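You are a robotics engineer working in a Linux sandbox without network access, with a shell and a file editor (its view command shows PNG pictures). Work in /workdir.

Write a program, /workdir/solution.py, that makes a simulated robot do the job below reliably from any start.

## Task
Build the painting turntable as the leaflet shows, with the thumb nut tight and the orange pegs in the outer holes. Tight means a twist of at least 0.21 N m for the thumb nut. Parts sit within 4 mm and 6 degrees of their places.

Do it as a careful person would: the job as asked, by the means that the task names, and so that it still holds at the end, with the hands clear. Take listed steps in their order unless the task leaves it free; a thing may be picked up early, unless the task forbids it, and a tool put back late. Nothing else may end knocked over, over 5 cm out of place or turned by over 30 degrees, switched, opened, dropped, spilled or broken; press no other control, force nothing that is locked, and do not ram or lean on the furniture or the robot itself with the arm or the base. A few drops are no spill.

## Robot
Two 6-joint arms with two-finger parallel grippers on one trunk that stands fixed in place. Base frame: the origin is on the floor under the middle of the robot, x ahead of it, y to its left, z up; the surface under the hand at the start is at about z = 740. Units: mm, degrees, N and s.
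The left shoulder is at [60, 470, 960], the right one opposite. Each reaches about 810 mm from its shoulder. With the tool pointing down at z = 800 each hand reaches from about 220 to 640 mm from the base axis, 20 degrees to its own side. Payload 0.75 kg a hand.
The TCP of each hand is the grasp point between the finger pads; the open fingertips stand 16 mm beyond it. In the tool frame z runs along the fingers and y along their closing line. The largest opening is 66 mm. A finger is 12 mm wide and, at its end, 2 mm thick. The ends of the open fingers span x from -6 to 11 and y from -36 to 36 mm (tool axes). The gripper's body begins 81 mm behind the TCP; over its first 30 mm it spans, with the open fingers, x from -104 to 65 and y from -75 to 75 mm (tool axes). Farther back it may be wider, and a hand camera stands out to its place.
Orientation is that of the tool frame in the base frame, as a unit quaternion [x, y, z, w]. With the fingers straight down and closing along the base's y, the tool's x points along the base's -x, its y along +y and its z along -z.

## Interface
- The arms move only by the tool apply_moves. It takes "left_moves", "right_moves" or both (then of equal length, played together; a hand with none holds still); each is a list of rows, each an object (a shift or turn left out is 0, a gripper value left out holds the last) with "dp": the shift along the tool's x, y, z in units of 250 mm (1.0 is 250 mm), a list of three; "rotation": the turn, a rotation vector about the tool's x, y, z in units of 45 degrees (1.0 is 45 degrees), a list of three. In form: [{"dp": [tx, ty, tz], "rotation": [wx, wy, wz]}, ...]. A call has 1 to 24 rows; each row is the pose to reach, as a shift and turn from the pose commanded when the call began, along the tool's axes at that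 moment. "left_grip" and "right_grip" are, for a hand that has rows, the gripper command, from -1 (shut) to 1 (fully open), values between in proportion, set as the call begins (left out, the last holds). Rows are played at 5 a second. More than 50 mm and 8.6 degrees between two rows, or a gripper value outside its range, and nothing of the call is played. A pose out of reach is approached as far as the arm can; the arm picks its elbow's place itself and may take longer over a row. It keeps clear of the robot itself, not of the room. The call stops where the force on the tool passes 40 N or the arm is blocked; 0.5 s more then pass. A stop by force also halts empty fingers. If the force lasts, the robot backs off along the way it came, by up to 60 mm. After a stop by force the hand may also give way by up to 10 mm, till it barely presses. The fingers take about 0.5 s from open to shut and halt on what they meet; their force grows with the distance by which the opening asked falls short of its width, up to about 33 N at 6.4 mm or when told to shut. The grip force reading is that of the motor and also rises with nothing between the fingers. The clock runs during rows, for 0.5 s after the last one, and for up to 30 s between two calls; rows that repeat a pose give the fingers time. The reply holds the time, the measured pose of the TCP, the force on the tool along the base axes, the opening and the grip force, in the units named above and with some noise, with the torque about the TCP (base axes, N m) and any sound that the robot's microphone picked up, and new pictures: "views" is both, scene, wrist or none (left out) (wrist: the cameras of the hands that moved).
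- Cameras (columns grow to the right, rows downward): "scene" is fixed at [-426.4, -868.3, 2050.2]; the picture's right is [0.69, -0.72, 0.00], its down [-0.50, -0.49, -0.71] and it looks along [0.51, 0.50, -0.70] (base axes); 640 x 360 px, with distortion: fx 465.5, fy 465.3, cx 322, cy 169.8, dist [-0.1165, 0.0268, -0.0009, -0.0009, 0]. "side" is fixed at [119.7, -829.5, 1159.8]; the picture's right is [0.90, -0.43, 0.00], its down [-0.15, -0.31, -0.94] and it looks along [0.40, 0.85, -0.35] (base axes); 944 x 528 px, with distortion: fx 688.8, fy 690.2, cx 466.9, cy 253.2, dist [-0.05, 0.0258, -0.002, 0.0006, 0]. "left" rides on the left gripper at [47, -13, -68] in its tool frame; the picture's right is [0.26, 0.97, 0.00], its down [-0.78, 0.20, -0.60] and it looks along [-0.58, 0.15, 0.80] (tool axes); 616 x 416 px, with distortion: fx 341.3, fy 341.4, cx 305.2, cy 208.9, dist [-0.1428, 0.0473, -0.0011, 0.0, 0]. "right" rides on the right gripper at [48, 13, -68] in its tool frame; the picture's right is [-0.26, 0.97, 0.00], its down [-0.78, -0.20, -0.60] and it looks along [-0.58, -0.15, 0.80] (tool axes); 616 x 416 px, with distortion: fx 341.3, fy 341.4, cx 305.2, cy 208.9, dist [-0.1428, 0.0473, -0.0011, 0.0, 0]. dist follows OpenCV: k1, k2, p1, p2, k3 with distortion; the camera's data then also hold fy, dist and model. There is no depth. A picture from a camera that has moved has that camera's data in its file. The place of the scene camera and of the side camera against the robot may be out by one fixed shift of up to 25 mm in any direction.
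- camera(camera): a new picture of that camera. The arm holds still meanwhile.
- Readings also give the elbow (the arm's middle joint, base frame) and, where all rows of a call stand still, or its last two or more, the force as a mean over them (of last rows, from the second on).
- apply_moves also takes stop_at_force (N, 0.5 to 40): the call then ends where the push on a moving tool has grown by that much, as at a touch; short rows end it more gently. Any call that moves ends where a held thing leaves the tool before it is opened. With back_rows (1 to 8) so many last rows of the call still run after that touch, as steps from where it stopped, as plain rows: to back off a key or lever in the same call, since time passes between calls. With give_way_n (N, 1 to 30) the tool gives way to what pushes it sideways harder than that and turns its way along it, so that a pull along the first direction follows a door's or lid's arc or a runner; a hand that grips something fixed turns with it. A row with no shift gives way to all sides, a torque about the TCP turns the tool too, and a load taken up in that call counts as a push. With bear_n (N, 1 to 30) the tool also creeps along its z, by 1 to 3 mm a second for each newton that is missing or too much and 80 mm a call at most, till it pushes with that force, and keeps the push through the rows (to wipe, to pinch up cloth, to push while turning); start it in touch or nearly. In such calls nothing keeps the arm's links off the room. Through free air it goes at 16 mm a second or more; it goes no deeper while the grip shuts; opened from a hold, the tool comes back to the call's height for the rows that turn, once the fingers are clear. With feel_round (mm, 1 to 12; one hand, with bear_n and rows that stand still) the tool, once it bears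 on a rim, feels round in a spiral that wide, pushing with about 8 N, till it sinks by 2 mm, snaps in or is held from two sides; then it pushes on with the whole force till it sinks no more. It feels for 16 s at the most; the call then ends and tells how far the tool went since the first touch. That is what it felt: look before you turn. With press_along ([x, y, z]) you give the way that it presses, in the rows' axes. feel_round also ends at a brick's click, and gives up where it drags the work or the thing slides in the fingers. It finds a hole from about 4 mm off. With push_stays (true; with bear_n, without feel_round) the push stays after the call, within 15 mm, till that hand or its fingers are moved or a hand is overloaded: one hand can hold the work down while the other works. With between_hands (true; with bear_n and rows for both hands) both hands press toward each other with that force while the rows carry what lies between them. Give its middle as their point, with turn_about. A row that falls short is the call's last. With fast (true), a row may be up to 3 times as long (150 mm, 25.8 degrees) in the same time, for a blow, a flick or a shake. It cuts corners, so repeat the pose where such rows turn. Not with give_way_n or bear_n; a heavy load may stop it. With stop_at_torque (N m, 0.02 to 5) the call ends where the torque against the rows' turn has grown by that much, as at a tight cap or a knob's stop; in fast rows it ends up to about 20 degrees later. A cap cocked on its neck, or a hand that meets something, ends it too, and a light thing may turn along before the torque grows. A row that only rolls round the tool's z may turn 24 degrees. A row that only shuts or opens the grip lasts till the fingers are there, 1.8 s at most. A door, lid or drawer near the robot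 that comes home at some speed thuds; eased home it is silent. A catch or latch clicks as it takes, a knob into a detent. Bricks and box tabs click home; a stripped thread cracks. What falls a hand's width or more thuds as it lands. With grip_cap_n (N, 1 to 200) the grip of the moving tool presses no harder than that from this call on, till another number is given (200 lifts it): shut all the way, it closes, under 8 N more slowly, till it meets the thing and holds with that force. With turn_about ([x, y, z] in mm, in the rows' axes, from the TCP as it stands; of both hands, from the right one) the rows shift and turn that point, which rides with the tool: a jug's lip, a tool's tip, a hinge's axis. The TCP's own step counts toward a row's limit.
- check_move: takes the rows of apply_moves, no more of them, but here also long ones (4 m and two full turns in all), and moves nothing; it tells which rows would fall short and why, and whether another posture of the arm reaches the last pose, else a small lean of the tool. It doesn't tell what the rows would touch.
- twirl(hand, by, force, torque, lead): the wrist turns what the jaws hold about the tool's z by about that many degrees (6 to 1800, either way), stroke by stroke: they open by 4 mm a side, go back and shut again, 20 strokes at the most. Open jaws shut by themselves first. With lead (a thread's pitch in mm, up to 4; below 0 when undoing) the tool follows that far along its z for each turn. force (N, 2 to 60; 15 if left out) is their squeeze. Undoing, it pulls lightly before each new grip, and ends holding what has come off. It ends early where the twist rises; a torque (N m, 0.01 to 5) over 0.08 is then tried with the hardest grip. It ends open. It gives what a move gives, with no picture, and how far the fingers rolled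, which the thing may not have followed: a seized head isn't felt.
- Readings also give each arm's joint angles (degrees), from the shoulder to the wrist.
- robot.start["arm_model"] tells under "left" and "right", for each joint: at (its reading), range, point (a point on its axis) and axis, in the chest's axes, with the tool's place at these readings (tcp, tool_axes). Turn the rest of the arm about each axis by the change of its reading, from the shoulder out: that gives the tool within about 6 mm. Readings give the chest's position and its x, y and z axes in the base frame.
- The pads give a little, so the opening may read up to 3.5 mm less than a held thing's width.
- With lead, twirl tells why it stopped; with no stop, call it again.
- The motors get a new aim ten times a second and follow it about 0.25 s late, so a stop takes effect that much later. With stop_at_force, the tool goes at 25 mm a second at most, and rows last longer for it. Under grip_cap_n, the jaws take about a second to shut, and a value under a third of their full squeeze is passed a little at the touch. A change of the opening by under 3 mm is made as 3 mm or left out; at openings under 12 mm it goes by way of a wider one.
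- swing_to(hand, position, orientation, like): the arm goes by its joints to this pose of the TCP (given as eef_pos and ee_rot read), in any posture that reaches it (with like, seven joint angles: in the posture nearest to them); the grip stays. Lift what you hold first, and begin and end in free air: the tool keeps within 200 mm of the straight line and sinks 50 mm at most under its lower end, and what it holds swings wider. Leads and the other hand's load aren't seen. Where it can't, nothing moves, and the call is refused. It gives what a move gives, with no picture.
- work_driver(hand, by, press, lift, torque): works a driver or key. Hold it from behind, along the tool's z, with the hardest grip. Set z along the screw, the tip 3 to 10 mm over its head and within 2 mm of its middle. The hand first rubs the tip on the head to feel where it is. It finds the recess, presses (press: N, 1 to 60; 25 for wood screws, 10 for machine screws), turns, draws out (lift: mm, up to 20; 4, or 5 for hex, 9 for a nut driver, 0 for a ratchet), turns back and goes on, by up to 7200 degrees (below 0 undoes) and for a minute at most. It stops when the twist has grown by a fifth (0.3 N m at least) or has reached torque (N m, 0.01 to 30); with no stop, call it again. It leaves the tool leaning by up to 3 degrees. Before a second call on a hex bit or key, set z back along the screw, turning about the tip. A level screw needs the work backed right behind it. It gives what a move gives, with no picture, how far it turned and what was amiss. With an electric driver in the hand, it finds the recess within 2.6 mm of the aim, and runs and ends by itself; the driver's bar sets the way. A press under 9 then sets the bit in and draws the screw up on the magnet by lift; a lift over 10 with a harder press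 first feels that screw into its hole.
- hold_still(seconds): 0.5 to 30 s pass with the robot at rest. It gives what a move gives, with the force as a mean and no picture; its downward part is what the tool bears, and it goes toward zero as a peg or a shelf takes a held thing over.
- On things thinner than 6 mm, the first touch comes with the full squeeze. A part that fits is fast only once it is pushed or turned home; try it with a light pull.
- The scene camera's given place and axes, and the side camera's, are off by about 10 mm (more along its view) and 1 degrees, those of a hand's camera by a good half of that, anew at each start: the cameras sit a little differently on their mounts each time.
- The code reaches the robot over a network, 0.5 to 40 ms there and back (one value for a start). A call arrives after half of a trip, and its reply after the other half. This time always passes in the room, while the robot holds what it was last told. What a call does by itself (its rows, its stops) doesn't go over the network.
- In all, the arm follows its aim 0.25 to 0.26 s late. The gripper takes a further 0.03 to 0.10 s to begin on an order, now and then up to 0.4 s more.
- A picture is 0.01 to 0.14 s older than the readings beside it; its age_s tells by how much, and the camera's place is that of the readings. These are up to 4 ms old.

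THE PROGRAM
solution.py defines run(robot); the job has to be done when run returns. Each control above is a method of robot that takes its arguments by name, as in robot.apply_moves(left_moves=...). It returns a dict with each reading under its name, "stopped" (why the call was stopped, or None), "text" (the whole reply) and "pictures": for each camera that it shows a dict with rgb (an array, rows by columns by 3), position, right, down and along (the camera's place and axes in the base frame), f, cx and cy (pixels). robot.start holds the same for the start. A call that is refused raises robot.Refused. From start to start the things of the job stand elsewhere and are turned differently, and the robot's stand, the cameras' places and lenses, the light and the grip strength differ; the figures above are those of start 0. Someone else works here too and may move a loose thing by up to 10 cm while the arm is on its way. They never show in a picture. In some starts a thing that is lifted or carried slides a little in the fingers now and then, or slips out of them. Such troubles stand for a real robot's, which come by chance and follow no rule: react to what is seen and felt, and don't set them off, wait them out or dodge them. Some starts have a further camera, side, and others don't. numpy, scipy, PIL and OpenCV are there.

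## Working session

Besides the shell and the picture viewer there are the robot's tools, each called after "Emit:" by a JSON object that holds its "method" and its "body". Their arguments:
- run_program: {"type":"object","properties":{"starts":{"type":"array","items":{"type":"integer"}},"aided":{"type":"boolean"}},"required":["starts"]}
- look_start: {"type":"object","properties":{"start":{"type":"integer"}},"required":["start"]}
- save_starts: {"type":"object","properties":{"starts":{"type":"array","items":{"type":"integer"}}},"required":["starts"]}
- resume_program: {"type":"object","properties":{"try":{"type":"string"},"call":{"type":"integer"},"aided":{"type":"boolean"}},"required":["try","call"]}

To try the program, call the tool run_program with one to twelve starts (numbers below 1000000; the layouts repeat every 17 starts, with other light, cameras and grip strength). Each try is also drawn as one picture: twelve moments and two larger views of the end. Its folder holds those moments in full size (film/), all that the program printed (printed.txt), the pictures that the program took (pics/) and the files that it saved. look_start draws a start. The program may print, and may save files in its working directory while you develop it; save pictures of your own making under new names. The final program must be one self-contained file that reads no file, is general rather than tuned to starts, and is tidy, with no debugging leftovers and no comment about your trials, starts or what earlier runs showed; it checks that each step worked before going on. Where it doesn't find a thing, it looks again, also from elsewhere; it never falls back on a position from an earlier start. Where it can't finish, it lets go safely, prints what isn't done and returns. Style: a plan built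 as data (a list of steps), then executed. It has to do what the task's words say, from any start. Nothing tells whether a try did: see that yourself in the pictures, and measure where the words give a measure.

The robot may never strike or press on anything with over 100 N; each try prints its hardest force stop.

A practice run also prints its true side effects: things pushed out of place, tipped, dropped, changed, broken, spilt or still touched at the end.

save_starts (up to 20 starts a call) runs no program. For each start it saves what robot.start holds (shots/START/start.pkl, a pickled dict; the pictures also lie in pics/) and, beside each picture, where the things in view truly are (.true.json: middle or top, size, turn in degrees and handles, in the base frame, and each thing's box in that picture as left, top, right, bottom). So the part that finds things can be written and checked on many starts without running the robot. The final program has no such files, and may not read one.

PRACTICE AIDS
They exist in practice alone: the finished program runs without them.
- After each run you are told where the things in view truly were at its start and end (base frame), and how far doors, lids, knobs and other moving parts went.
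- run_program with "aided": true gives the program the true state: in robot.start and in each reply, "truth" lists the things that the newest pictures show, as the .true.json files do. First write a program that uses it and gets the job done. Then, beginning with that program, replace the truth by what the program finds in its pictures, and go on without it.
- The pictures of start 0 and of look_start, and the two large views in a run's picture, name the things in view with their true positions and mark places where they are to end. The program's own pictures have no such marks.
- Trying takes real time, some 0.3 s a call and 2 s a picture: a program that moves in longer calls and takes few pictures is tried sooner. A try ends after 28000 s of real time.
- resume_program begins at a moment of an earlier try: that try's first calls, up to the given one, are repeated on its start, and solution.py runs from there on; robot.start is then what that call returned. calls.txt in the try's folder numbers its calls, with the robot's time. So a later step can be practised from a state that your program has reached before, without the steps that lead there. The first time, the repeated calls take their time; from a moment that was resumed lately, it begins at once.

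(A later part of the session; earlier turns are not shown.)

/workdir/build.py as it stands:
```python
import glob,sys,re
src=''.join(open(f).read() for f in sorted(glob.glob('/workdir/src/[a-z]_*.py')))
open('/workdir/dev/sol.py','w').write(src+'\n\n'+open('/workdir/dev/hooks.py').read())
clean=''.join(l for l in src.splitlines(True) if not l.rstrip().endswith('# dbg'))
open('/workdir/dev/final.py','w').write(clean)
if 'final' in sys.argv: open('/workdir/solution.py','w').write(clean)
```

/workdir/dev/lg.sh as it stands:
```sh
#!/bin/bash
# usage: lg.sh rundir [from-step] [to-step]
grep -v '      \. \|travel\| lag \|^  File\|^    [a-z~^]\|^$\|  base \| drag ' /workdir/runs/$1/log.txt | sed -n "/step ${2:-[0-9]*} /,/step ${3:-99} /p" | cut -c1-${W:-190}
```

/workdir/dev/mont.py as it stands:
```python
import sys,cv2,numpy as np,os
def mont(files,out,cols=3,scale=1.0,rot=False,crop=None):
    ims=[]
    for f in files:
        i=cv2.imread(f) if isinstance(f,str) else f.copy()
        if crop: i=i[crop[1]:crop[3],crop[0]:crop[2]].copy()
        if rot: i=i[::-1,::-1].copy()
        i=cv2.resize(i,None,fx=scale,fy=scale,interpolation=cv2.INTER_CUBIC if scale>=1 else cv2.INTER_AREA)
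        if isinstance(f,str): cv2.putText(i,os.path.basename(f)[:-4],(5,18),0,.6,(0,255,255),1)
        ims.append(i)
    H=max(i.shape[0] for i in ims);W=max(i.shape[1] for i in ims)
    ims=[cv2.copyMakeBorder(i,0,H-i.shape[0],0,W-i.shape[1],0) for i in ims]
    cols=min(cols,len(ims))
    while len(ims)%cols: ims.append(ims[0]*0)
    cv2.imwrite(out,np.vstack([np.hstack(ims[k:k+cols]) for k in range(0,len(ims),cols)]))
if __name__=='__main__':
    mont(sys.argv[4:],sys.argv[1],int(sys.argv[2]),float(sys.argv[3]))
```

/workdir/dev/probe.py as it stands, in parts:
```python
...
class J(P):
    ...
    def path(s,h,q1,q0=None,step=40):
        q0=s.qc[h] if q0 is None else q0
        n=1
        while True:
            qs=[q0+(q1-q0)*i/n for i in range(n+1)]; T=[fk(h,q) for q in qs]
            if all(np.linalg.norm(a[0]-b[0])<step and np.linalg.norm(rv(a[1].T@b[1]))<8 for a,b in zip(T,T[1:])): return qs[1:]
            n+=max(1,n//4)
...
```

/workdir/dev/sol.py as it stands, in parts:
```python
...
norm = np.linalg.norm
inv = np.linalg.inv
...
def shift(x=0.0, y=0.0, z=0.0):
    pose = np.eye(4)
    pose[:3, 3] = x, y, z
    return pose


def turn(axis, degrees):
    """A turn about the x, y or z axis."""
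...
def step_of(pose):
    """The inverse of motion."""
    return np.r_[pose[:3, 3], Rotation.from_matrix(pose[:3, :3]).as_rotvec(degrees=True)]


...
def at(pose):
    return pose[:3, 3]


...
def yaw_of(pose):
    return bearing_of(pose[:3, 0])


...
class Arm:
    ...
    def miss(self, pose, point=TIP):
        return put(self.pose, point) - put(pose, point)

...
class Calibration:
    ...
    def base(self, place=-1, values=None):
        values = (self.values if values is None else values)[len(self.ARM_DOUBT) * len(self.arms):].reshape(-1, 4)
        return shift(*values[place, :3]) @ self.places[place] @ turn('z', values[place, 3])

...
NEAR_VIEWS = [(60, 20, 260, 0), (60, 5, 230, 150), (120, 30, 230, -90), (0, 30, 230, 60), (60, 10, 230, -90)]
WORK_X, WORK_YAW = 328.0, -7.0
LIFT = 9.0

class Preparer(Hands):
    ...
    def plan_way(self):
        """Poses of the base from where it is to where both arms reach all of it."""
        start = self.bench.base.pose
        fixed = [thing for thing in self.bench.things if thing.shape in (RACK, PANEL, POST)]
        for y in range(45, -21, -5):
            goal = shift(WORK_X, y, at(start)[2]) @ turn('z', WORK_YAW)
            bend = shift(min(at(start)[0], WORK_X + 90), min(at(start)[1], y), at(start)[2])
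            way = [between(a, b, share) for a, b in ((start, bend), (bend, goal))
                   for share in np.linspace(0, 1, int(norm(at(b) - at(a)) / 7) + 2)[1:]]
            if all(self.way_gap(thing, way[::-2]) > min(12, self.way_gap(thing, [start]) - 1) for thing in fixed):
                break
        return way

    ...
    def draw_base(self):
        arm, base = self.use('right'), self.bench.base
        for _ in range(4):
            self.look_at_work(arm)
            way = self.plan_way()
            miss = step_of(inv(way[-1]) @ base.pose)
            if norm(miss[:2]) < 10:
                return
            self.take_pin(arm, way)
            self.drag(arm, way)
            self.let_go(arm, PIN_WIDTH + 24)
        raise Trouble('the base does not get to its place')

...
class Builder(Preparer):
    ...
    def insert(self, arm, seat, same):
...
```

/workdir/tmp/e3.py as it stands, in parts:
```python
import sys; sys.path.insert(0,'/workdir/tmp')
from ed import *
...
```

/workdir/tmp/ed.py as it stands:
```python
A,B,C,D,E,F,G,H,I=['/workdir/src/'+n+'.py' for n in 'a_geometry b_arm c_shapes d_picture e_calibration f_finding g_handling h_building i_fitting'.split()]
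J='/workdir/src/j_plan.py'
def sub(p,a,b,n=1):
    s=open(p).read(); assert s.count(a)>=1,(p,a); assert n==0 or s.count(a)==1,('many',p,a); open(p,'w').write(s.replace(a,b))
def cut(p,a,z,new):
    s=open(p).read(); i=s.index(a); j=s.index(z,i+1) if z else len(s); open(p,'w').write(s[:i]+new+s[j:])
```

```bash
cd /workdir; d=$(ls -d runs/* | tail -1); echo $d; grep "hold (\|drag\|calibrated\|work\|TROUBLE\|!!" $d/log.txt | cut -c1-200
```

```text
runs/047_start15
  73   work [(559.5 17.5 767.7 y-0.3 l0.0) m0.86 s0.84 t1.00] was (559.2 17.6 768.0 y-0.2 l0.0)
  73 hold (553.0 15.5 790.1 y-163.3 l136.0)
  83     drag (553.7 25.9 768.0 y1.1 l0.0) [-0.93 -8.41  0.  ] [-1.55 -0.33  0.  ] [ 0.6 -3.6  1.4 -0.8 -0.6 -0.1] [ 15.   17.9 -11.3] 9.60 (553.7 25.9 768.3 y1.1 l1.7)
  84     drag (549.5 22.5 768.0 y1.1 l0.0) [-3.48 -5.03  0.  ] [-1.75 -0.63  0.  ] [ 0.7 -3.4  1.  -1.  -0.2  0.2] [ 14.9  17.1 -12.3] 9.60 (549.5 22.5 768.3 y1.1 l1.6)
  85     drag (545.0 19.0 768.0 y0.8 l0.0) [-5.73 -1.5   0.  ] [-2.1  -0.72  0.  ] [ 1.  -3.1  0.4 -0.2  0.1 -0.6] [ 14.4  17.2 -11.3] 9.60 (545.0 19.0 768.4 y0.8 l1.8)
  86     drag (540.2 16.8 768.0 y0.5 l0.0) [-7.63  0.71  0.  ] [-2.56 -0.68  0.  ] [ 1.4 -3.   0.5 -0.6 -0.  -0.2] [ 15.   14.8 -10.9] 9.60 (540.2 16.8 768.2 y0.5 l1.5)
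  87     drag (536.3 15.1 768.0 y0.1 l0.0) [-10.52   2.35   0.  ] [-3.19 -0.54  0.  ] [ 2.  -3.2  1.1 -0.7 -0.4  0. ] [ 14.3  13.3 -11. ] 9.60 (536.3 15.1 768.5 y0.1 l1.5)
  88     drag (529.1 14.1 768.0 y-0.1 l0.0) [-10.03   3.35   0.  ] [-3.79 -0.33  0.  ] [ 2.5 -3.1  0.9 -0.7 -0.7  0. ] [ 14.2  11.2 -10.6] 9.60 (529.1 14.1 768.5 y-0.1 l1.3)
  89     drag (521.1 14.3 768.0 y0.1 l0.0) [-8.75  3.19  0.  ] [-4.31 -0.14  0.  ] [ 3.  -2.8  0.4 -0.4 -0.3 -0.2] [ 12.4   9.3 -10.7] 9.60 (521.1 14.3 768.6 y0.1 l1.2)
  90     drag (512.3 16.2 768.0 y0.4 l0.0) [-6.72  1.23  0.  ] [-4.72 -0.07  0.  ] [ 3.3 -2.7  0.5 -0.8 -0.4  0.4] [11.5  6.8 -8.6] 9.60 (512.3 16.2 768.8 y0.4 l0.9)
  91     drag (503.2 19.2 768.0 y0.5 l0.0) [-4.32 -1.74  0.  ] [-4.98 -0.17  0.  ] [ 3.2 -2.9  0.8 -0.6 -0.7  0.2] [ 10.9   5.2 -10.5] 9.60 (503.2 19.2 768.9 y0.5 l1.0)
  92     drag (493.0 21.2 768.0 y0.6 l0.0) [-0.93 -3.69  0.  ] [-5.03 -0.4   0.  ] [ 3.  -2.7  0.6 -0.6 -0.6 -0.2] [ 11.5   5.7 -10.2] 9.50 (493.0 21.2 769.1 y0.6 l0.9)
  93     drag (483.9 22.4 768.0 y0.9 l0.0) [ 1.47 -4.92  0.  ] [-4.94 -0.69  0.  ] [ 2.8 -2.5  0.5 -1.  -0.6  0.3] [  9.7   8.  -11.1] 9.40 (483.9 22.4 769.3 y0.9 l0.7)
  94     drag (478.3 22.1 768.0 y1.1 l0.0) [ 0.38 -4.65  0.  ] [-4.92 -0.97  0.  ] [ 2.7 -2.5  0.4 -0.7 -0.3  0.2] [ 10.    7.8 -10.7] 9.40 (478.3 22.1 769.6 y1.1 l0.8)
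  95     drag (471.5 21.8 768.0 y1.1 l0.0) [ 0.4  -4.32  0.  ] [-4.9  -1.23  0.  ] [ 2.5 -2.4  0.3 -0.6 -0.2  0.1] [ 10.3   7.2 -10. ] 9.40 (471.5 21.8 769.7 y1.1 l0.8)
  96     drag (465.7 21.2 768.0 y1.1 l0.0) [-0.58 -3.74  0.  ] [-4.93 -1.45  0.  ] [ 2.5 -2.4  0.4 -0.6 -0.1  0.2] [  9.3   8.8 -11.5] 9.40 (465.7 21.2 770.0 y1.1 l0.8)
  97     drag (459.8 21.1 768.0 y0.8 l0.0) [-1.33 -3.59  0.  ] [-5.01 -1.67  0.  ] [ 2.4 -2.5  0.8 -1.1 -0.4  0.6] [  9.2   6.1 -10.5] 9.50 (459.8 21.1 770.3 y0.8 l0.8)
  98     drag (452.6 20.4 768.0 y0.9 l0.0) [-0.9  -2.97  0.  ] [-5.07 -1.85  0.  ] [ 2.4 -2.3  0.5 -0.8 -0.3  0.4] [10.5  8.3 -9.7] 9.60 (452.6 20.4 770.1 y0.9 l0.8)
  99     drag (446.6 19.9 768.0 y1.0 l0.0) [-1.7  -2.41  0.  ] [-5.17 -1.99  0.  ] [ 2.4 -2.2  0.3 -0.3  0.  -0. ] [10.8  7.4 -9.7] 9.60 (446.6 19.9 770.3 y1.0 l0.9)
 100     drag (441.4 19.5 768.0 y0.9 l0.0) [-3.17 -2.02  0.  ] [-5.36 -2.11  0.  ] [ 2.6 -2.3  0.5 -0.4 -0.1  0.3] [  8.7   6.9 -11.6] 9.60 (441.4 19.5 770.5 y0.9 l0.9)
 101     drag (434.0 19.1 768.0 y0.8 l0.0) [-2.49 -1.68  0.  ] [-5.51 -2.21  0.  ] [ 2.5 -2.2  0.4  0.  -0.2 -0.2] [  9.9   7.7 -10.6] 9.60 (434.0 19.1 770.5 y0.8 l1.0)
 102     drag (427.8 19.1 768.0 y0.8 l0.0) [-3.1  -1.62  0.  ] [-5.69 -2.31  0.  ] [ 2.7 -2.3  0.5 -0.2 -0.2  0.1] [ 9.   6.2 -9.4] 9.60 (427.8 19.1 770.4 y0.8 l0.9)
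 103     drag (420.0 19.2 768.0 y0.9 l0.0) [-2.02 -1.72  0.  ] [-5.81 -2.42  0.  ] [ 2.7 -2.1  0.3 -0.1 -0.  -0. ] [  8.8   6.2 -10. ] 9.60 (420.0 19.2 770.7 y0.9 l0.8)
 104     drag (413.0 20.0 768.0 y0.4 l0.0) [-1.45 -0.55  0.  ] [-5.9  -2.45  0.  ] [ 2.8 -1.9  0.1 -0.1 -0.   0.2] [  7.7   3.6 -10.1] 9.60 (413.0 20.0 770.6 y0.4 l0.7)
 105     drag (407.0 21.1 768.0 y-0.4 l0.0) [-1.87  0.3   0.  ] [-6.01 -2.43  0.  ] [ 2.9 -1.9  0.3 -0.8 -0.4  0.7] [ 7.3  3.  -9.4] 9.60 (407.0 21.1 770.9 y-0.4 l0.6)
 106     drag (399.1 24.0 768.0 y-0.8 l0.0) [-0.42 -0.69  0.  ] [-6.04 -2.47  0.  ] [ 2.9 -1.8 -0.3 -0.6 -0.3  0.4] [ 5.3 -1.1 -8.3] 9.60 (399.1 24.0 771.1 y-0.8 l0.6)
 107     drag (389.9 27.0 768.0 y-1.2 l0.0) [ 2.37 -1.65  0.  ] [-5.9  -2.57  0.  ] [ 2.6 -1.8 -0.3 -0.9 -0.4  0.6] [  5.3  -1.7 -10. ] 9.60 (389.9 27.0 770.9 y-1.2 l0.4)
 108     drag (376.2 34.3 768.0 y-0.8 l0.0) [ 9.63 -6.98  0.  ] [-5.32 -2.99  0.  ] [ 1.7 -0.4 -0.5 -0.4 -0.2  0.1] [ 1.6 -6.7 -5.7] 9.60 (376.2 34.3 771.2 y-0.8 l0.6)
 109     drag (373.4 33.4 768.0 y-1.6 l0.0) [ 6.   -4.17  0.  ] [-4.96 -3.24  0.  ] [ 1.6 -0.4 -0.3 -0.7 -0.4  0.6] [ 0.8 -5.2 -5.3] 9.60 (373.4 33.4 771.4 y-1.6 l0.7)
 110     drag (371.6 33.6 768.0 y-2.1 l0.0) [ 1.43 -2.35  0.  ] [-4.87 -3.38  0.  ] [ 1.8 -0.3 -0.6 -0.3  0.2  0.3] [ 2.  -6.  -5.8] 9.60 (371.6 33.6 771.5 y-2.1 l0.8)
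 111     drag (367.2 33.3 768.0 y-3.1 l0.0) [-0.66 -0.13  0.  ] [-4.91 -3.39  0.  ] [ 2.  -0.3 -0.4 -1.1 -0.   1. ] [ 1.1 -8.2 -5.3] 9.60 (367.2 33.3 771.4 y-3.1 l0.6)
 112     drag (361.6 34.9 768.0 y-3.6 l0.0) [-1.45  0.23  0.  ] [-5.   -3.38  0.  ] [ 2.1 -0.2 -0.6 -0.7  0.1  0.7] [ 2.2 -7.1 -5.5] 9.60 (361.6 34.9 771.6 y-3.6 l0.6)
 113     drag (353.5 37.3 768.0 y-4.1 l0.0) [ 0.23 -0.18  0.  ] [-4.98 -3.39  0.  ] [ 1.9 -0.2 -0.7 -0.4 -0.1  0.2] [ 0.8 -6.8 -4.6] 9.60 (353.5 37.3 771.7 y-4.1 l0.8)
 114     drag (350.0 38.3 768.0 y-4.9 l0.0) [-2.76  0.84  0.  ] [-5.15 -3.34  0.  ] [ 2.3 -0.3 -0.6 -0.2 -0.1  0.1] [ 2.  -9.1 -4.6] 9.60 (350.0 38.3 771.6 y-4.9 l0.9)
 115     drag (343.9 40.1 768.0 y-5.2 l0.0) [-3.04  1.01  0.  ] [-5.33 -3.27  0.  ] [ 2.5 -0.2 -0.8  0.1  0.1 -0. ] [ 2.7 -6.6 -3.6] 9.60 (343.9 40.1 771.8 y-5.2 l1.0)
 116     drag (336.0 42.4 768.0 y-5.9 l0.0) [-1.57  0.67  0.  ] [-5.43 -3.23  0.  ] [ 2.4 -0.3 -0.5 -0.4 -0.4  0.3] [  3.1 -10.   -4.7] 9.60 (336.0 42.4 772.1 y-5.9 l1.0)
 117     drag (328.7 44.6 768.0 y-6.1 l0.0) [-0.73  0.39  0.  ] [-5.47 -3.21  0.  ] [ 2.5 -0.2 -0.9  0.  -0.1  0. ] [ 2.9 -9.  -4.9] 9.70 (328.7 44.6 772.1 y-6.1 l1.1)
 118     drag (327.7 45.3 768.0 y-6.1 l0.0) [ 0.34 -0.32  0.  ] [-5.45 -3.23  0.  ] [ 2.4 -0.3 -0.7  0.1 -0.2 -0.2] [ 2.1 -9.9 -3.6] 9.60 (327.7 45.3 771.8 y-6.1 l1.2)
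 119     drag (327.7 45.3 768.0 y-6.1 l0.0) [ 0.34 -0.32  0.  ] [-5.43 -3.25  0.  ] [ 2.4 -0.3 -0.7  0.1 -0.2 -0.2] [ 2.3 -9.5 -2.7] 9.60 (327.7 45.3 771.8 y-6.1 l1.2)
 120     drag (327.7 45.3 768.0 y-6.1 l0.0) [ 0.34 -0.32  0.  ] [-5.41 -3.27  0.  ] [ 2.4 -0.3 -0.7  0.1 -0.2 -0.2] [ 2.5 -9.8 -3. ] 9.60 (327.7 45.3 771.8 y-6.1 l1.2)
 121 dragged (327.7 45.3 768.0 y-6.1 l0.0)
 128   work [(330.4 45.4 767.8 y0.3 l0.0) m0.86 s0.81 t1.00] was (327.7 45.3 768.0 y-6.1 l0.0)
```

```bash
cd /workdir; cat > tmp/e4.py <<'E'
import sys; sys.path.insert(0,'/workdir/tmp')
from ed import *
sub(H,"WORK_X, WORK_YAW = 328.0, -7.0\n","WORK_X = 325.0\n")
sub(H,"""            goal = shift(WORK_X, y, at(start)[2]) @ turn('z', WORK_YAW)
            bend = shift(min(at(start)[0], WORK_X + 90), min(at(start)[1], y), at(start)[2])
""","""            goal, bend = start.copy(), start.copy()
            goal[:2, 3] = WORK_X + abs(yaw_of(start)), y
            bend[:2, 3] = np.minimum(at(start)[:2], (WORK_X + 90, y))
""")
sub(H,"""            miss = step_of(inv(way[-1]) @ base.pose)
            if norm(miss[:2]) < 10:""","""            if norm(at(way[-1]) - at(base.pose)) < 10:""")
E
python3 tmp/e4.py; python3 build.py; W=170 dev/lg.sh 044_start5 13 17 | grep -v "grasp\|  see \|shut" | head -120; ls runs/044_start5/snaps | grep jpg | tr '\n' ' '
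```

```text
 586 === step 13 fit peg 1 wall 10 cpu 2
 590   work [(331.6 45.8 768.4 y-6.4 l0.0) m0.88 s0.68 t1.00] was (331.9 46.0 768.2 y-6.4 l0.0)
 590   cross [(331.9 44.8 776.7 y103.9 l0.3) m0.66 s0.94 t1.00] spin -1.21
 604   load peg [(416.5 -370.4 778.6 y-0.1 l0.9) m0.46 s0.61 t0.84] change [ 0.09 -0.13 -0.22 -0.01 -0.87  0.  ] or 0.48 [-0.8 -0.2  1.1 -0.  -3.8  0. ] width 11.50
 607   host base [(334.3 48.2 768.4 y-6.4 l0.0) m0.95 s0.32 t1.00] change [ 2.61  2.42  0.22  0.02 -0.05  0.02]
 607   cross [(331.4 45.8 778.4 y102.6 l0.1) m0.68 s0.17 t1.00] spin -1.29
 607   host hub [(335.0 47.9 776.7 y102.6 l0.1) m0.22 s0.19 t1.00] change [ 3.31  2.09 -0.4   0.05  0.01  0.05]
 607   load peg [(317.3 117.7 835.8 y-16.1 l1.2) m0.56 s0.62 t0.72] change [-0.03 -0.16  0.2   0.02  0.79 -0.01] or 0.56 [-0.7 -0.2  1.3 -0.  -3.5  0. ] width 11.50
 612   above [[0.4, -0.1, 15.8]]
 614   load peg [(319.9 121.2 811.8 y-17.5 l2.0) m0.62 s0.61 t0.74] change [-0.57  0.02 -0.25 -0.06 -1.2   0.02] or 0.66 [-2.2 -0.1  3.1  0.1  4.5 -0. ] width 11.50
 614   entered to 6.35 of 10.00 (0.4 3.0 6.3 y-0.1 l2.0) [1.12 1.14 7.36]
 617   host base [(334.2 47.9 768.4 y-6.5 l0.0) m0.99 s0.30 t1.00] change [ 2.69  2.12  0.16 -0.   -0.02 -0.09]
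 617   cross [(331.3 45.6 778.1 y102.4 l0.0) m0.73 s0.17 t1.00] spin -0.09
 617   host hub [(334.3 46.5 777.5 y102.0 l0.0) m0.52 s0.19 t1.00] change [ 3.32  0.85  0.34  0.    0.04 -0.5 ]
 617   load peg [(319.4 119.6 832.0 y-17.5 l0.3) m0.73 s0.60 t0.69] change [-0.2  -0.01 -0.75  0.02  1.95 -0.01] or 0.63 [-1.2 -0.1  3.1  0.   1.3  0. ] width 11.50
 621   above [[0.5, 0.1, 15.9]]
 624   load peg [(320.3 120.4 812.6 y-18.1 l0.3) m0.71 s0.61 t0.77] change [-0.11  0.09  0.14 -0.11  1.14  0.05] or 0.67 [-1.6 -0.1  4.4  0.   7.8 -0. ] width 11.50
 624   entered to 7.10 of 10.00 (0.6 3.2 7.1 y-0.1 l0.3) [ 0.22 -1.91  9.24]
 627   host base [(334.7 48.3 768.3 y-6.4 l0.0) m0.98 s0.29 t1.00] change [ 3.11  2.5   0.17  0.01 -0.02 -0.05]
 627   cross [(332.2 46.2 777.9 y101.5 l0.1) m0.57 s0.17 t1.00] spin -0.94
 627   host hub [(334.6 46.9 777.6 y101.3 l0.0) m0.44 s0.18 t1.00] change [ 3.28  1.14  0.43  0.02  0.03 -0.25]
 627   load peg [(320.0 119.9 832.1 y-18.1 l1.9) m0.66 s0.61 t0.74] change [ 0.01 -0.11 -0.13  0.08  1.09 -0.04] or 0.54 [-2.  -0.1  4.5  0.1 12.8 -0.1] width 11.50
 630   above [[0.3, -0.0, 16.1]]
 632   load peg [(320.6 119.7 812.6 y-18.2 l0.8) m0.73 s0.61 t0.76] change [-0.12  0.06  0.39 -0.13 -0.21  0.06] or 0.73 [-0.7 -0.   2.3 -0.   0.6  0. ] width 11.50
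 632   entered to 7.29 of 10.00 (-0.5 2.0 7.3 y0.3 l0.8) [-0.46 -1.43  6.22]
 635   host base [(334.4 48.2 768.3 y-6.6 l0.0) m0.97 s0.29 t1.00] change [ 2.98  2.42  0.11 -0.    0.01 -0.17]
 635   cross [(331.7 45.8 778.2 y101.6 l0.1) m0.66 s0.17 t1.00] spin 0.25
 635   host hub [(335.1 47.8 776.8 y101.7 l0.1) m0.16 s0.19 t1.00] change [ 3.66  2.04 -0.35  0.02  0.06 -0.12]
 635   load peg [(319.2 119.7 831.5 y-18.0 l0.2) m0.72 s0.61 t0.75] change [ 0.03 -0.07 -0.19  0.02  0.39 -0.01] or 0.56 [-0.5 -0.1  2.9  0.  -3.1 -0. ] width 11.50
 637   above [[0.1, -0.3, 16.1]]
 639   load peg [(321.2 122.1 812.7 y-18.1 l0.5) m0.76 s0.61 t0.75] change [-0.04  0.03  0.08 -0.   -0.02  0.  ] or 0.74 [-1.3 -0.1  3.9  0.   3.   0. ] width 11.50
 639   entered to 7.45 of 10.00 (-0.3 2.4 7.4 y0.2 l0.5) [-0.09 -1.07  6.34]
 642   host base [(334.7 48.3 768.4 y-6.5 l0.0) m0.99 s0.29 t1.00] change [ 3.21  2.54  0.19  0.01 -0.03 -0.08]
 642   cross [(331.8 45.8 778.4 y102.2 l0.1) m0.67 s0.16 t1.00] spin 0.44
 642   host hub [(335.8 47.6 777.3 y102.1 l0.0) m0.19 s0.19 t1.00] change [ 4.28  1.86  0.08  0.   -0.03 -0.1 ]
 642   load peg [(320.1 121.2 830.6 y-18.0 l1.2) m0.70 s0.61 t0.71] change [-0.01 -0.02 -0.19 -0.02  0.95  0.01] or 0.75 [-1.2 -0.2  3.8  0.   2.8  0. ] width 11.50
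 644   above [[0.0, 0.1, 16.6]]
 646   load peg [(317.0 118.0 807.5 y-17.8 l0.2) m0.65 s0.61 t0.76] change [-0.    0.08 -0.16 -0.04  0.16  0.02] or 0.57 [-0.4  0.   2.8 -0.1 -4.4  0. ] width 11.50
 646   entered to 2.13 of 10.00 (-0.8 -0.7 2.1 y-0.0 l0.2) [0.45 0.24 2.  ]
 650   load peg [(319.2 119.0 803.4 y-18.0 l0.2) m0.51 s0.61 t0.82] change [ 0.17 -0.01 -0.44 -0.02  0.51  0.01] or 0.54 [ 0.1 -0.4  2.4  0.2 -3.3 -0.1] width 11.50
 650   lowered to -1.93 aim -8.87 (1.0 0.9 -1.9 y-0.1 l0.1) [-0.34 -3.11  7.95]
 656   cross [(330.7 46.1 777.8 y99.1 l0.2) m0.68 s0.25 t1.00] spin -3.11
 656 fitted peg [(319.6 117.5 804.1 y99.1 l0.6) m0.73 s0.77 t0.91] off [ 0.7  0.5 -1.1 -0.5  0.3 -0. ]
 656 === step 14 fit peg 2 wall 97 cpu 16
 659   work [(331.6 46.0 768.3 y-6.4 l0.0) m0.86 s0.69 t1.00] was (331.6 45.8 768.2 y-6.4 l0.0)
 659   cross [(332.0 44.8 776.6 y101.0 l0.3) m0.69 s0.94 t1.00] spin 1.88
 672   load peg [(409.5 -316.5 778.2 y0.3 l1.6) m0.87 s0.46 t0.94] change [-0.35 -0.34 -0.03  0.08 -1.35  0.  ] or 0.87 [-1.  -0.4  1.7  0.2 -0.6  0. ] width 11.50
 674   host base [(331.9 47.3 768.9 y-6.3 l0.1) m0.92 s0.17 t1.00] change [ 0.19  1.3   0.55  0.02 -0.11  0.05]
 674   cross [(332.3 47.0 777.8 y100.8 l0.3) m0.73 s0.56 t1.00] spin -0.26
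 674   host hub [(332.4 47.1 777.7 y100.9 l0.2) m0.73 s0.56 t1.00] change [ 0.73  1.07  0.43 -0.17 -0.14  0.11]
 674   load peg [(264.8 32.8 832.6 y40.8 l1.2) m0.77 s0.46 t0.88] change [-0.27  0.12  0.82 -0.13 -0.59 -0.01] or 0.84 [-1.6 -0.1  3.6 -0.   2.2  0. ] width 11.50
 677   above [[0.3, -0.0, 16.4]]
 679   load peg [(261.3 33.8 807.9 y40.8 l0.6) m0.68 s0.46 t0.93] change [ 0.07 -0.11 -0.04  0.15  0.38  0.01] or 0.76 [-1.1 -0.1  2.2 -0.1  2.1  0. ] width 11.50
 679   entered to 2.31 of 10.00 (-0.1 0.4 2.3 y-0.1 l0.3) [0.86 0.72 2.01]
 684   load peg [(260.5 36.4 800.6 y41.3 l1.1) m0.75 s0.46 t0.96] change [ 0.07 -0.06 -0.18  0.23 -0.25  0.01] or 0.67 [-2.6 -0.1  4.   0.1  6.5  0. ] width 11.50
 684   lowered to -5.02 aim -12.69 (1.0 2.9 -5.0 y0.4 l1.3) [1.54 6.14 5.75]
 690   cross [(332.6 47.0 778.2 y101.2 l1.1) m0.77 s0.67 t1.00] spin 0.46
 690 fitted peg [(261.7 34.3 804.6 y-168.8 l1.2) m0.78 s1.00 t1.00] off [-1.2 -2.2 -0.6 -1.2  0.4 -0.1]
 690 === step 15 fit peg 3 wall 140 cpu 24
 693   work [(331.6 46.2 768.5 y-6.4 l0.0) m0.86 s0.69 t1.00] was (331.6 46.0 768.2 y-6.4 l0.0)
 693   cross [(332.4 45.3 776.6 y102.2 l0.3) m0.67 s0.86 t1.00] spin 0.99
 706   load peg [(549.7 -137.9 773.8 y0.3 l0.5) m0.24 s0.49 t0.68] change [-0.92  0.1   0.11 -0.07 -0.41  0.01] or 0.85 [-3.6 -0.3  0.7  0.2 -4.5  0. ] width 11.70
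 708   host base [(332.1 46.2 768.3 y-6.3 l0.0) m0.88 s0.27 t1.00] change [ 0.52 -0.01  0.07  0.04 -0.01  0.06]
 708   cross [(332.0 46.2 777.1 y100.3 l0.3) m0.64 s0.47 t1.00] spin -1.99
 708   host hub [(332.0 46.0 777.2 y100.3 l0.2) m0.64 s0.47 t1.00] change [ 0.45 -0.16 -0.12  0.13 -0.15  0.11]
 708   load peg [(346.8 -24.0 837.1 y12.6 l1.0) m0.72 s0.36 t0.82] change [ 0.07 -0.03 -0.13  0.13 -0.62 -0.01] or 0.81 [-1.9 -0.3  2.7  0.   4.3  0.1] width 11.70
 710   above [[-0.2, -0.4, 16.1]]
 712   load peg [(345.3 -24.7 809.7 y10.5 l0.5) m0.75 s0.36 t0.86] change [ 0.08 -0.05 -0.09  0.05 -0.05  0.  ] or 0.71 [-1.1 -0.2  1.5  0.   3.1  0.1] width 11.50
 712   entered to 4.60 of 10.00 (0.4 0.1 4.6 y0.1 l0.3) [0.69 0.53 4.26]
 715   load peg [(348.3 -22.2 809.1 y10.2 l0.9) m0.76 s0.37 t0.88] change [-0.07 -0.04  0.06 -0.    0.2   0.01] or 0.88 [-2.  -0.3  2.9  0.1  5.1  0.1] width 11.50
 715   lowered to 4.07 aim -2.40 (3.9 2.0 4.1 y-0.1 l0.8) [ 0.29 -1.31  7.01]
 720   host base [(332.1 46.2 768.6 y-6.3 l0.1) m0.87 s0.29 t1.00] change [0.48 0.04 0.28 0.07 0.07 0.02]
 720   cross [(331.6 46.1 777.8 y102.0 l0.2) m0.58 s0.44 t1.00] spin 1.74
 720   host hub [(331.6 46.2 777.7 y102.0 l0.2) m0.59 s0.44 t1.00] change [ 0.03 -0.05  0.4   0.09  0.15 -0.01]
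 720   load peg [(346.5 -22.3 835.6 y10.1 l0.5) m0.64 s0.37 t0.79] change [ 0.02 -0.    0.01  0.07 -0.04 -0.01] or 0.89 [-2.8 -0.3  4.  -0.   7.9  0.1] width 11.50
 722   above [[0.1, -0.3, 15.9]]
 724   load peg [(345.7 -24.1 808.5 y11.8 l0.3) m0.89 s0.41 t0.87] change [-0.02 -0.16  0.04 -0.02 -0.04  0.07] or 0.89 [-0.  -0.2  0.1 -0.  -0.   0.1] width 11.50
 724   entered to 2.92 of 10.00 (-0.4 -0.2 2.9 y-0.2 l0.1) [-0.19 -0.62  2.47]
 728   load peg [(349.2 -22.9 805.0 y11.6 l0.6) m0.87 s0.41 t0.92] change [-0.05 -0.03  0.08 -0.03  0.11  0.02] or 0.87 [-0.1 -0.   0.1 -0.   0.1  0. ] width 11.50
 728   lowered to -0.55 aim -8.08 (3.3 0.2 -0.5 y-0.3 l0.6) [ 0.63 -1.98  9.53]
 734   cross [(332.9 45.8 776.3 y106.0 l0.4) m0.50 s0.57 t1.00] spin 4.00
 734 fitted peg [(350.6 -25.8 805.2 y-74.0 l0.5) m0.07 s1.00 t0.76] off [ 2.4 -1.5  0.   0.4 -0.2  0. ]
 736   cross [(330.9 45.1 776.7 y104.9 l0.1) m0.61 s0.85 t1.00] spin -1.08
 736 fitted peg [(348.4 -20.9 805.2 y-75.1 l0.6) m0.25 s0.78 t0.06] off [-2.9 -1.   0.  -0.1  0.6  0. ]
 738   cross [(331.3 46.6 776.6 y105.9 l0.6) m0.61 s0.59 t1.00] spin 1.03
 738 fitted peg [(355.8 -19.8 805.0 y-74.1 l2.1) m0.32 s0.92 t0.03] off [-2.   5.1 -0.2  2.1 -0.1  0. ]
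 741   cross [(331.3 45.3 777.2 y106.2 l0.6) m0.59 s0.63 t1.00] spin 0.23
 741 fitted peg [(349.9 -27.1 805.5 y-73.9 l1.5) m0.23 s1.00 t0.04] off [ 3.4 -2.8  0.3  1.3  0.8 -0. ]
 743   cross [(331.9 46.1 776.4 y106.0 l0.5) m0.60 s0.57 t1.00] spin -0.17
 743 fitted peg [(355.4 -26.2 805.0 y-74.0 l0.6) m0.33 s0.90 t0.30] off [ 4.1  2.9 -0.2 -0.2  0.5  0.1]
 745   cross [(330.3 45.3 776.8 y104.7 l0.1) m0.53 s0.87 t1.00] spin -1.29
 745 fitted peg [(352.5 -19.9 805.3 y-75.3 l0.1) m0.17 s1.00 t0.05] off [-2.8  3.4  0.1  0.1 -0.   0. ]
 745 TROUBLE fit peg 3 the peg was not where it had been Traceback (most recent call last):
sol.Trouble: the peg was not where it had been
 763   find peg [(359.3 -230.9 751.3 y-9.9 l98.5) m0.59 s1.00 t0.59]
 766   work [(331.8 46.0 768.5 y-6.3 l0.0) m0.86 s0.70 t1.00] was (331.6 46.2 768.2 y-6.4 l0.0)
 766   cross [(331.9 45.4 776.7 y106.6 l0.3) m0.68 s0.83 t1.00] spin 1.81
 779   load peg [(358.7 -228.8 789.5 y-5.7 l98.3) m0.31 s0.40 t0.78] change [ 0.47 -0.17 -0.08  0.08  0.2   0.06] or 0.75 [-5.3 -0.4  5.4  0.3 -4.7  0.2] width 11.50
 782   host base [(330.6 46.3 768.2 y-6.3 l0.1) m0.87 s0.43 t1.00] change [-1.18  0.22 -0.07  0.12 -0.06  0.03]
 782   cross [(330.4 45.9 776.9 y105.1 l0.2) m0.64 s0.83 t1.00] spin -1.48
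 782   host hub [(330.5 45.9 776.9 y105.0 l0.1) m0.63 s0.83 t1.00] change [-1.28 -0.11 -0.45  0.09  0.1  -0.03]
 782   load peg [(349.4 -22.8 831.5 y77.0 l1.2) m0.95 s0.36 t0.80] change [-0.35 -0.26  0.07  0.09  1.31  0.  ] or 0.95 [-0.4 -0.3  0.1  0.1  1.3  0. ] width 11.50
 785   above [[-0.1, -0.2, 15.8]]
 787   load peg [(348.9 -24.1 806.5 y75.1 l0.2) m0.92 s0.36 t0.84] change [-0.02 -0.03  0.01 -0.   -0.18 -0.02] or 0.92 [-0.  -0.  -0.  -0.  -0.1 -0. ] width 11.50
 787   entered to 1.75 of 10.00 (-0.5 0.2 1.7 y0.1 l0.3) [ 0.24 -0.43  2.68]
 792   load peg [(347.3 -22.9 794.0 y75.1 l0.8) m0.99 s0.37 t0.87] change [ 0.11 -0.08 -0.16 -0.03  0.29 -0.1 ] or 0.94 [-0.4 -0.1  1.   0.  -0.2  0. ] width 11.50
 792   lowered to -10.70 aim -13.25 (0.2 2.0 -10.7 y0.1 l0.7) [-1.83 -2.69  6.46]
 798   cross [(330.6 46.1 777.2 y103.2 l1.0) m0.71 s0.93 t1.00] spin -1.86
 798 fitted peg [(348.1 -24.1 804.6 y-76.8 l0.5) m0.81 s0.78 t0.84] off [-0.  -0.1 -0.6  0.5  0.  -0. ]
 798 === step 16 fit peg 4 wall 291 cpu 52
 801   work [(331.6 46.0 768.3 y-6.4 l0.0) m0.87 s0.68 t1.00] was (331.8 46.0 768.2 y-6.3 l0.0)
 801   cross [(331.9 45.4 776.5 y103.8 l0.3) m0.66 s0.85 t1.00] spin 0.62
 816   load peg [(639.1 -158.5 777.4 y-0.2 l1.2) m0.47 s0.59 t0.69] change [-1.12 -0.21 -0.09  0.04 -1.21 -0.01] or 0.73 [-3.1 -0.3  2.5  0.2  3.1 -0. ] width 11.50
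 818   host base [(333.4 47.2 768.1 y-6.4 l0.0) m0.96 s0.20 t1.00] change [ 1.91  1.11 -0.05  0.03 -0.01 -0.07]
 818   cross [(333.0 44.2 777.5 y103.5 l0.2) m0.74 s0.13 t1.00] spin -0.19
 818   host hub [(333.2 44.6 777.3 y103.8 l0.1) m0.59 s0.13 t1.00] change [ 1.52 -1.14  0.19  0.02 -0.09  0.21]
 818   load peg [(400.7 63.3 836.7 y28.8 l0.5) m0.72 s0.61 t0.85] change [-0.24 -0.25  0.19  0.04  0.77  0.03] or 0.75 [-0.1 -0.3  0.1  0.  -0.   0. ] width 11.50
 820   above [[0.1, 0.1, 16.1]]
 822   load peg [(404.5 62.1 809.7 y28.8 l0.9) m0.74 s0.60 t0.87] change [ 0.1   0.17  0.04 -0.24 -0.3   0.09] or 0.73 [ 0.2  0.2  0.1 -0.2 -1.7  0. ] width 11.50
 822   entered to 4.31 of 10.00 (1.4 -0.4 4.3 y0.0 l0.8) [-0.22 -1.14  2.79]
0590_cross.jpg 0590_work.jpg 0593_see_peg.jpg 0597_see_peg.jpg 0604_load_peg.jpg 0607_cross.jpg 0607_host_base.jpg 0607_host_hub.jpg 0607_load_peg.jpg 0614_load_peg.jpg 0617_cross.jpg 0617_host_base.jpg 0617_host_hub.jpg 0617_load_peg.jpg 0624_load_peg.jpg 0627_cross.jpg 0627_host_base.jpg 0627_host_hub.jpg 0627_load_peg.jpg 0632_load_peg.jpg 0635_cross.jpg 0635_host_base.jpg 0635_host_hub.jpg 0635_load_peg.jpg 0639_load_peg.jpg 0642_cross.jpg 0642_host_base.jpg 0642_host_hub.jpg 0642_load_peg.jpg 0646_load_peg.jpg 0650_load_peg.jpg 0656_cross.jpg 0656_fitted_peg.jpg 0659_cross.jpg 0659_work.jpg 0662_see_peg.jpg 0665_see_peg.jpg 0672_load_peg.jpg 0674_cross.jpg 0674_host_base.jpg 0674_host_hub.jpg 0674_load_peg.jpg 0679_load_peg.jpg 0684_load_peg.jpg 0690_cross.jpg 0690_fitted_peg.jpg 0693_cross.jpg 0693_work.jpg 0696_see_peg.jpg 0699_see_peg.jpg 0706_load_peg.jpg 0708_cross.jpg 0708_host_base.jpg 0708_host_hub.jpg 0708_load_peg.jpg 0712_load_peg.jpg 0715_load_peg.jpg 0720_cross.jpg 0720_host_base.jpg 0720_host_hub.jpg 0720_load_peg.jpg 0724_load_peg.jpg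 0728_load_peg.jpg 0734_cross.jpg 0734_fitted_peg.jpg 0736_cross.jpg 0736_fitted_peg.jpg 0738_cross.jpg 0738_fitted_peg.jpg 0741_cross.jpg 0741_fitted_peg.jpg 0743_cross.jpg 0743_fitted_peg.jpg 0745_cross.jpg 0745_fitted_peg.jpg 0766_cross.jpg 0766_work.jpg 0769_see_peg.jpg 0772_see_peg.jpg 0779_load_peg.jpg 0782_cross.jpg 0782_host_base.jpg 0782_host_hub.jpg 0782_load_peg.jpg 0787_load_peg.jpg 0792_load_peg.jpg 0798_cross.jpg 0798_fitted_peg.jpg 0801_cross.jpg 0801_work.jpg 0804_see_peg.jpg 0809_see_peg.jpg 0816_load_peg.jpg 0818_cross.jpg 0818_host_base.jpg 0818_host_hub.jpg 0818_load_peg.jpg 0822_load_peg.jpg 0827_load_peg.jpg 0833_cross.jpg 0833_fitted_peg.jpg 0836_cross.jpg 0836_work.jpg 0853_cross.jpg 0853_work.jpg 0857_cross.jpg 0857_work.jpg 0860_see_post.jpg 0863_see_post.jpg 0870_load_post.jpg 0873_host_base.jpg 0873_load_post.jpg 0881_load_post.jpg 0885_load_post.jpg 0890_host_base.jpg 0890_load_post.jpg 0899_load_post.jpg 0902_load_post.jpg 0907_host_base.jpg 0907_load_post.jpg 0913_load_post.jpg 0919_load_post.jpg 0925_fitted_post.jpg 
```

```bash
cd /workdir/runs/044_start5/snaps; python3 /workdir/dev/mont.py /workdir/tmp/m.png 3 0.5 0607_host_hub.jpg 0614_load_peg.jpg 0646_load_peg.jpg 0708_host_hub.jpg 0712_load_peg.jpg 0724_load_peg.jpg 0728_load_peg.jpg 0782_host_hub.jpg 0787_load_peg.jpg
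```

```text
(no output)
```

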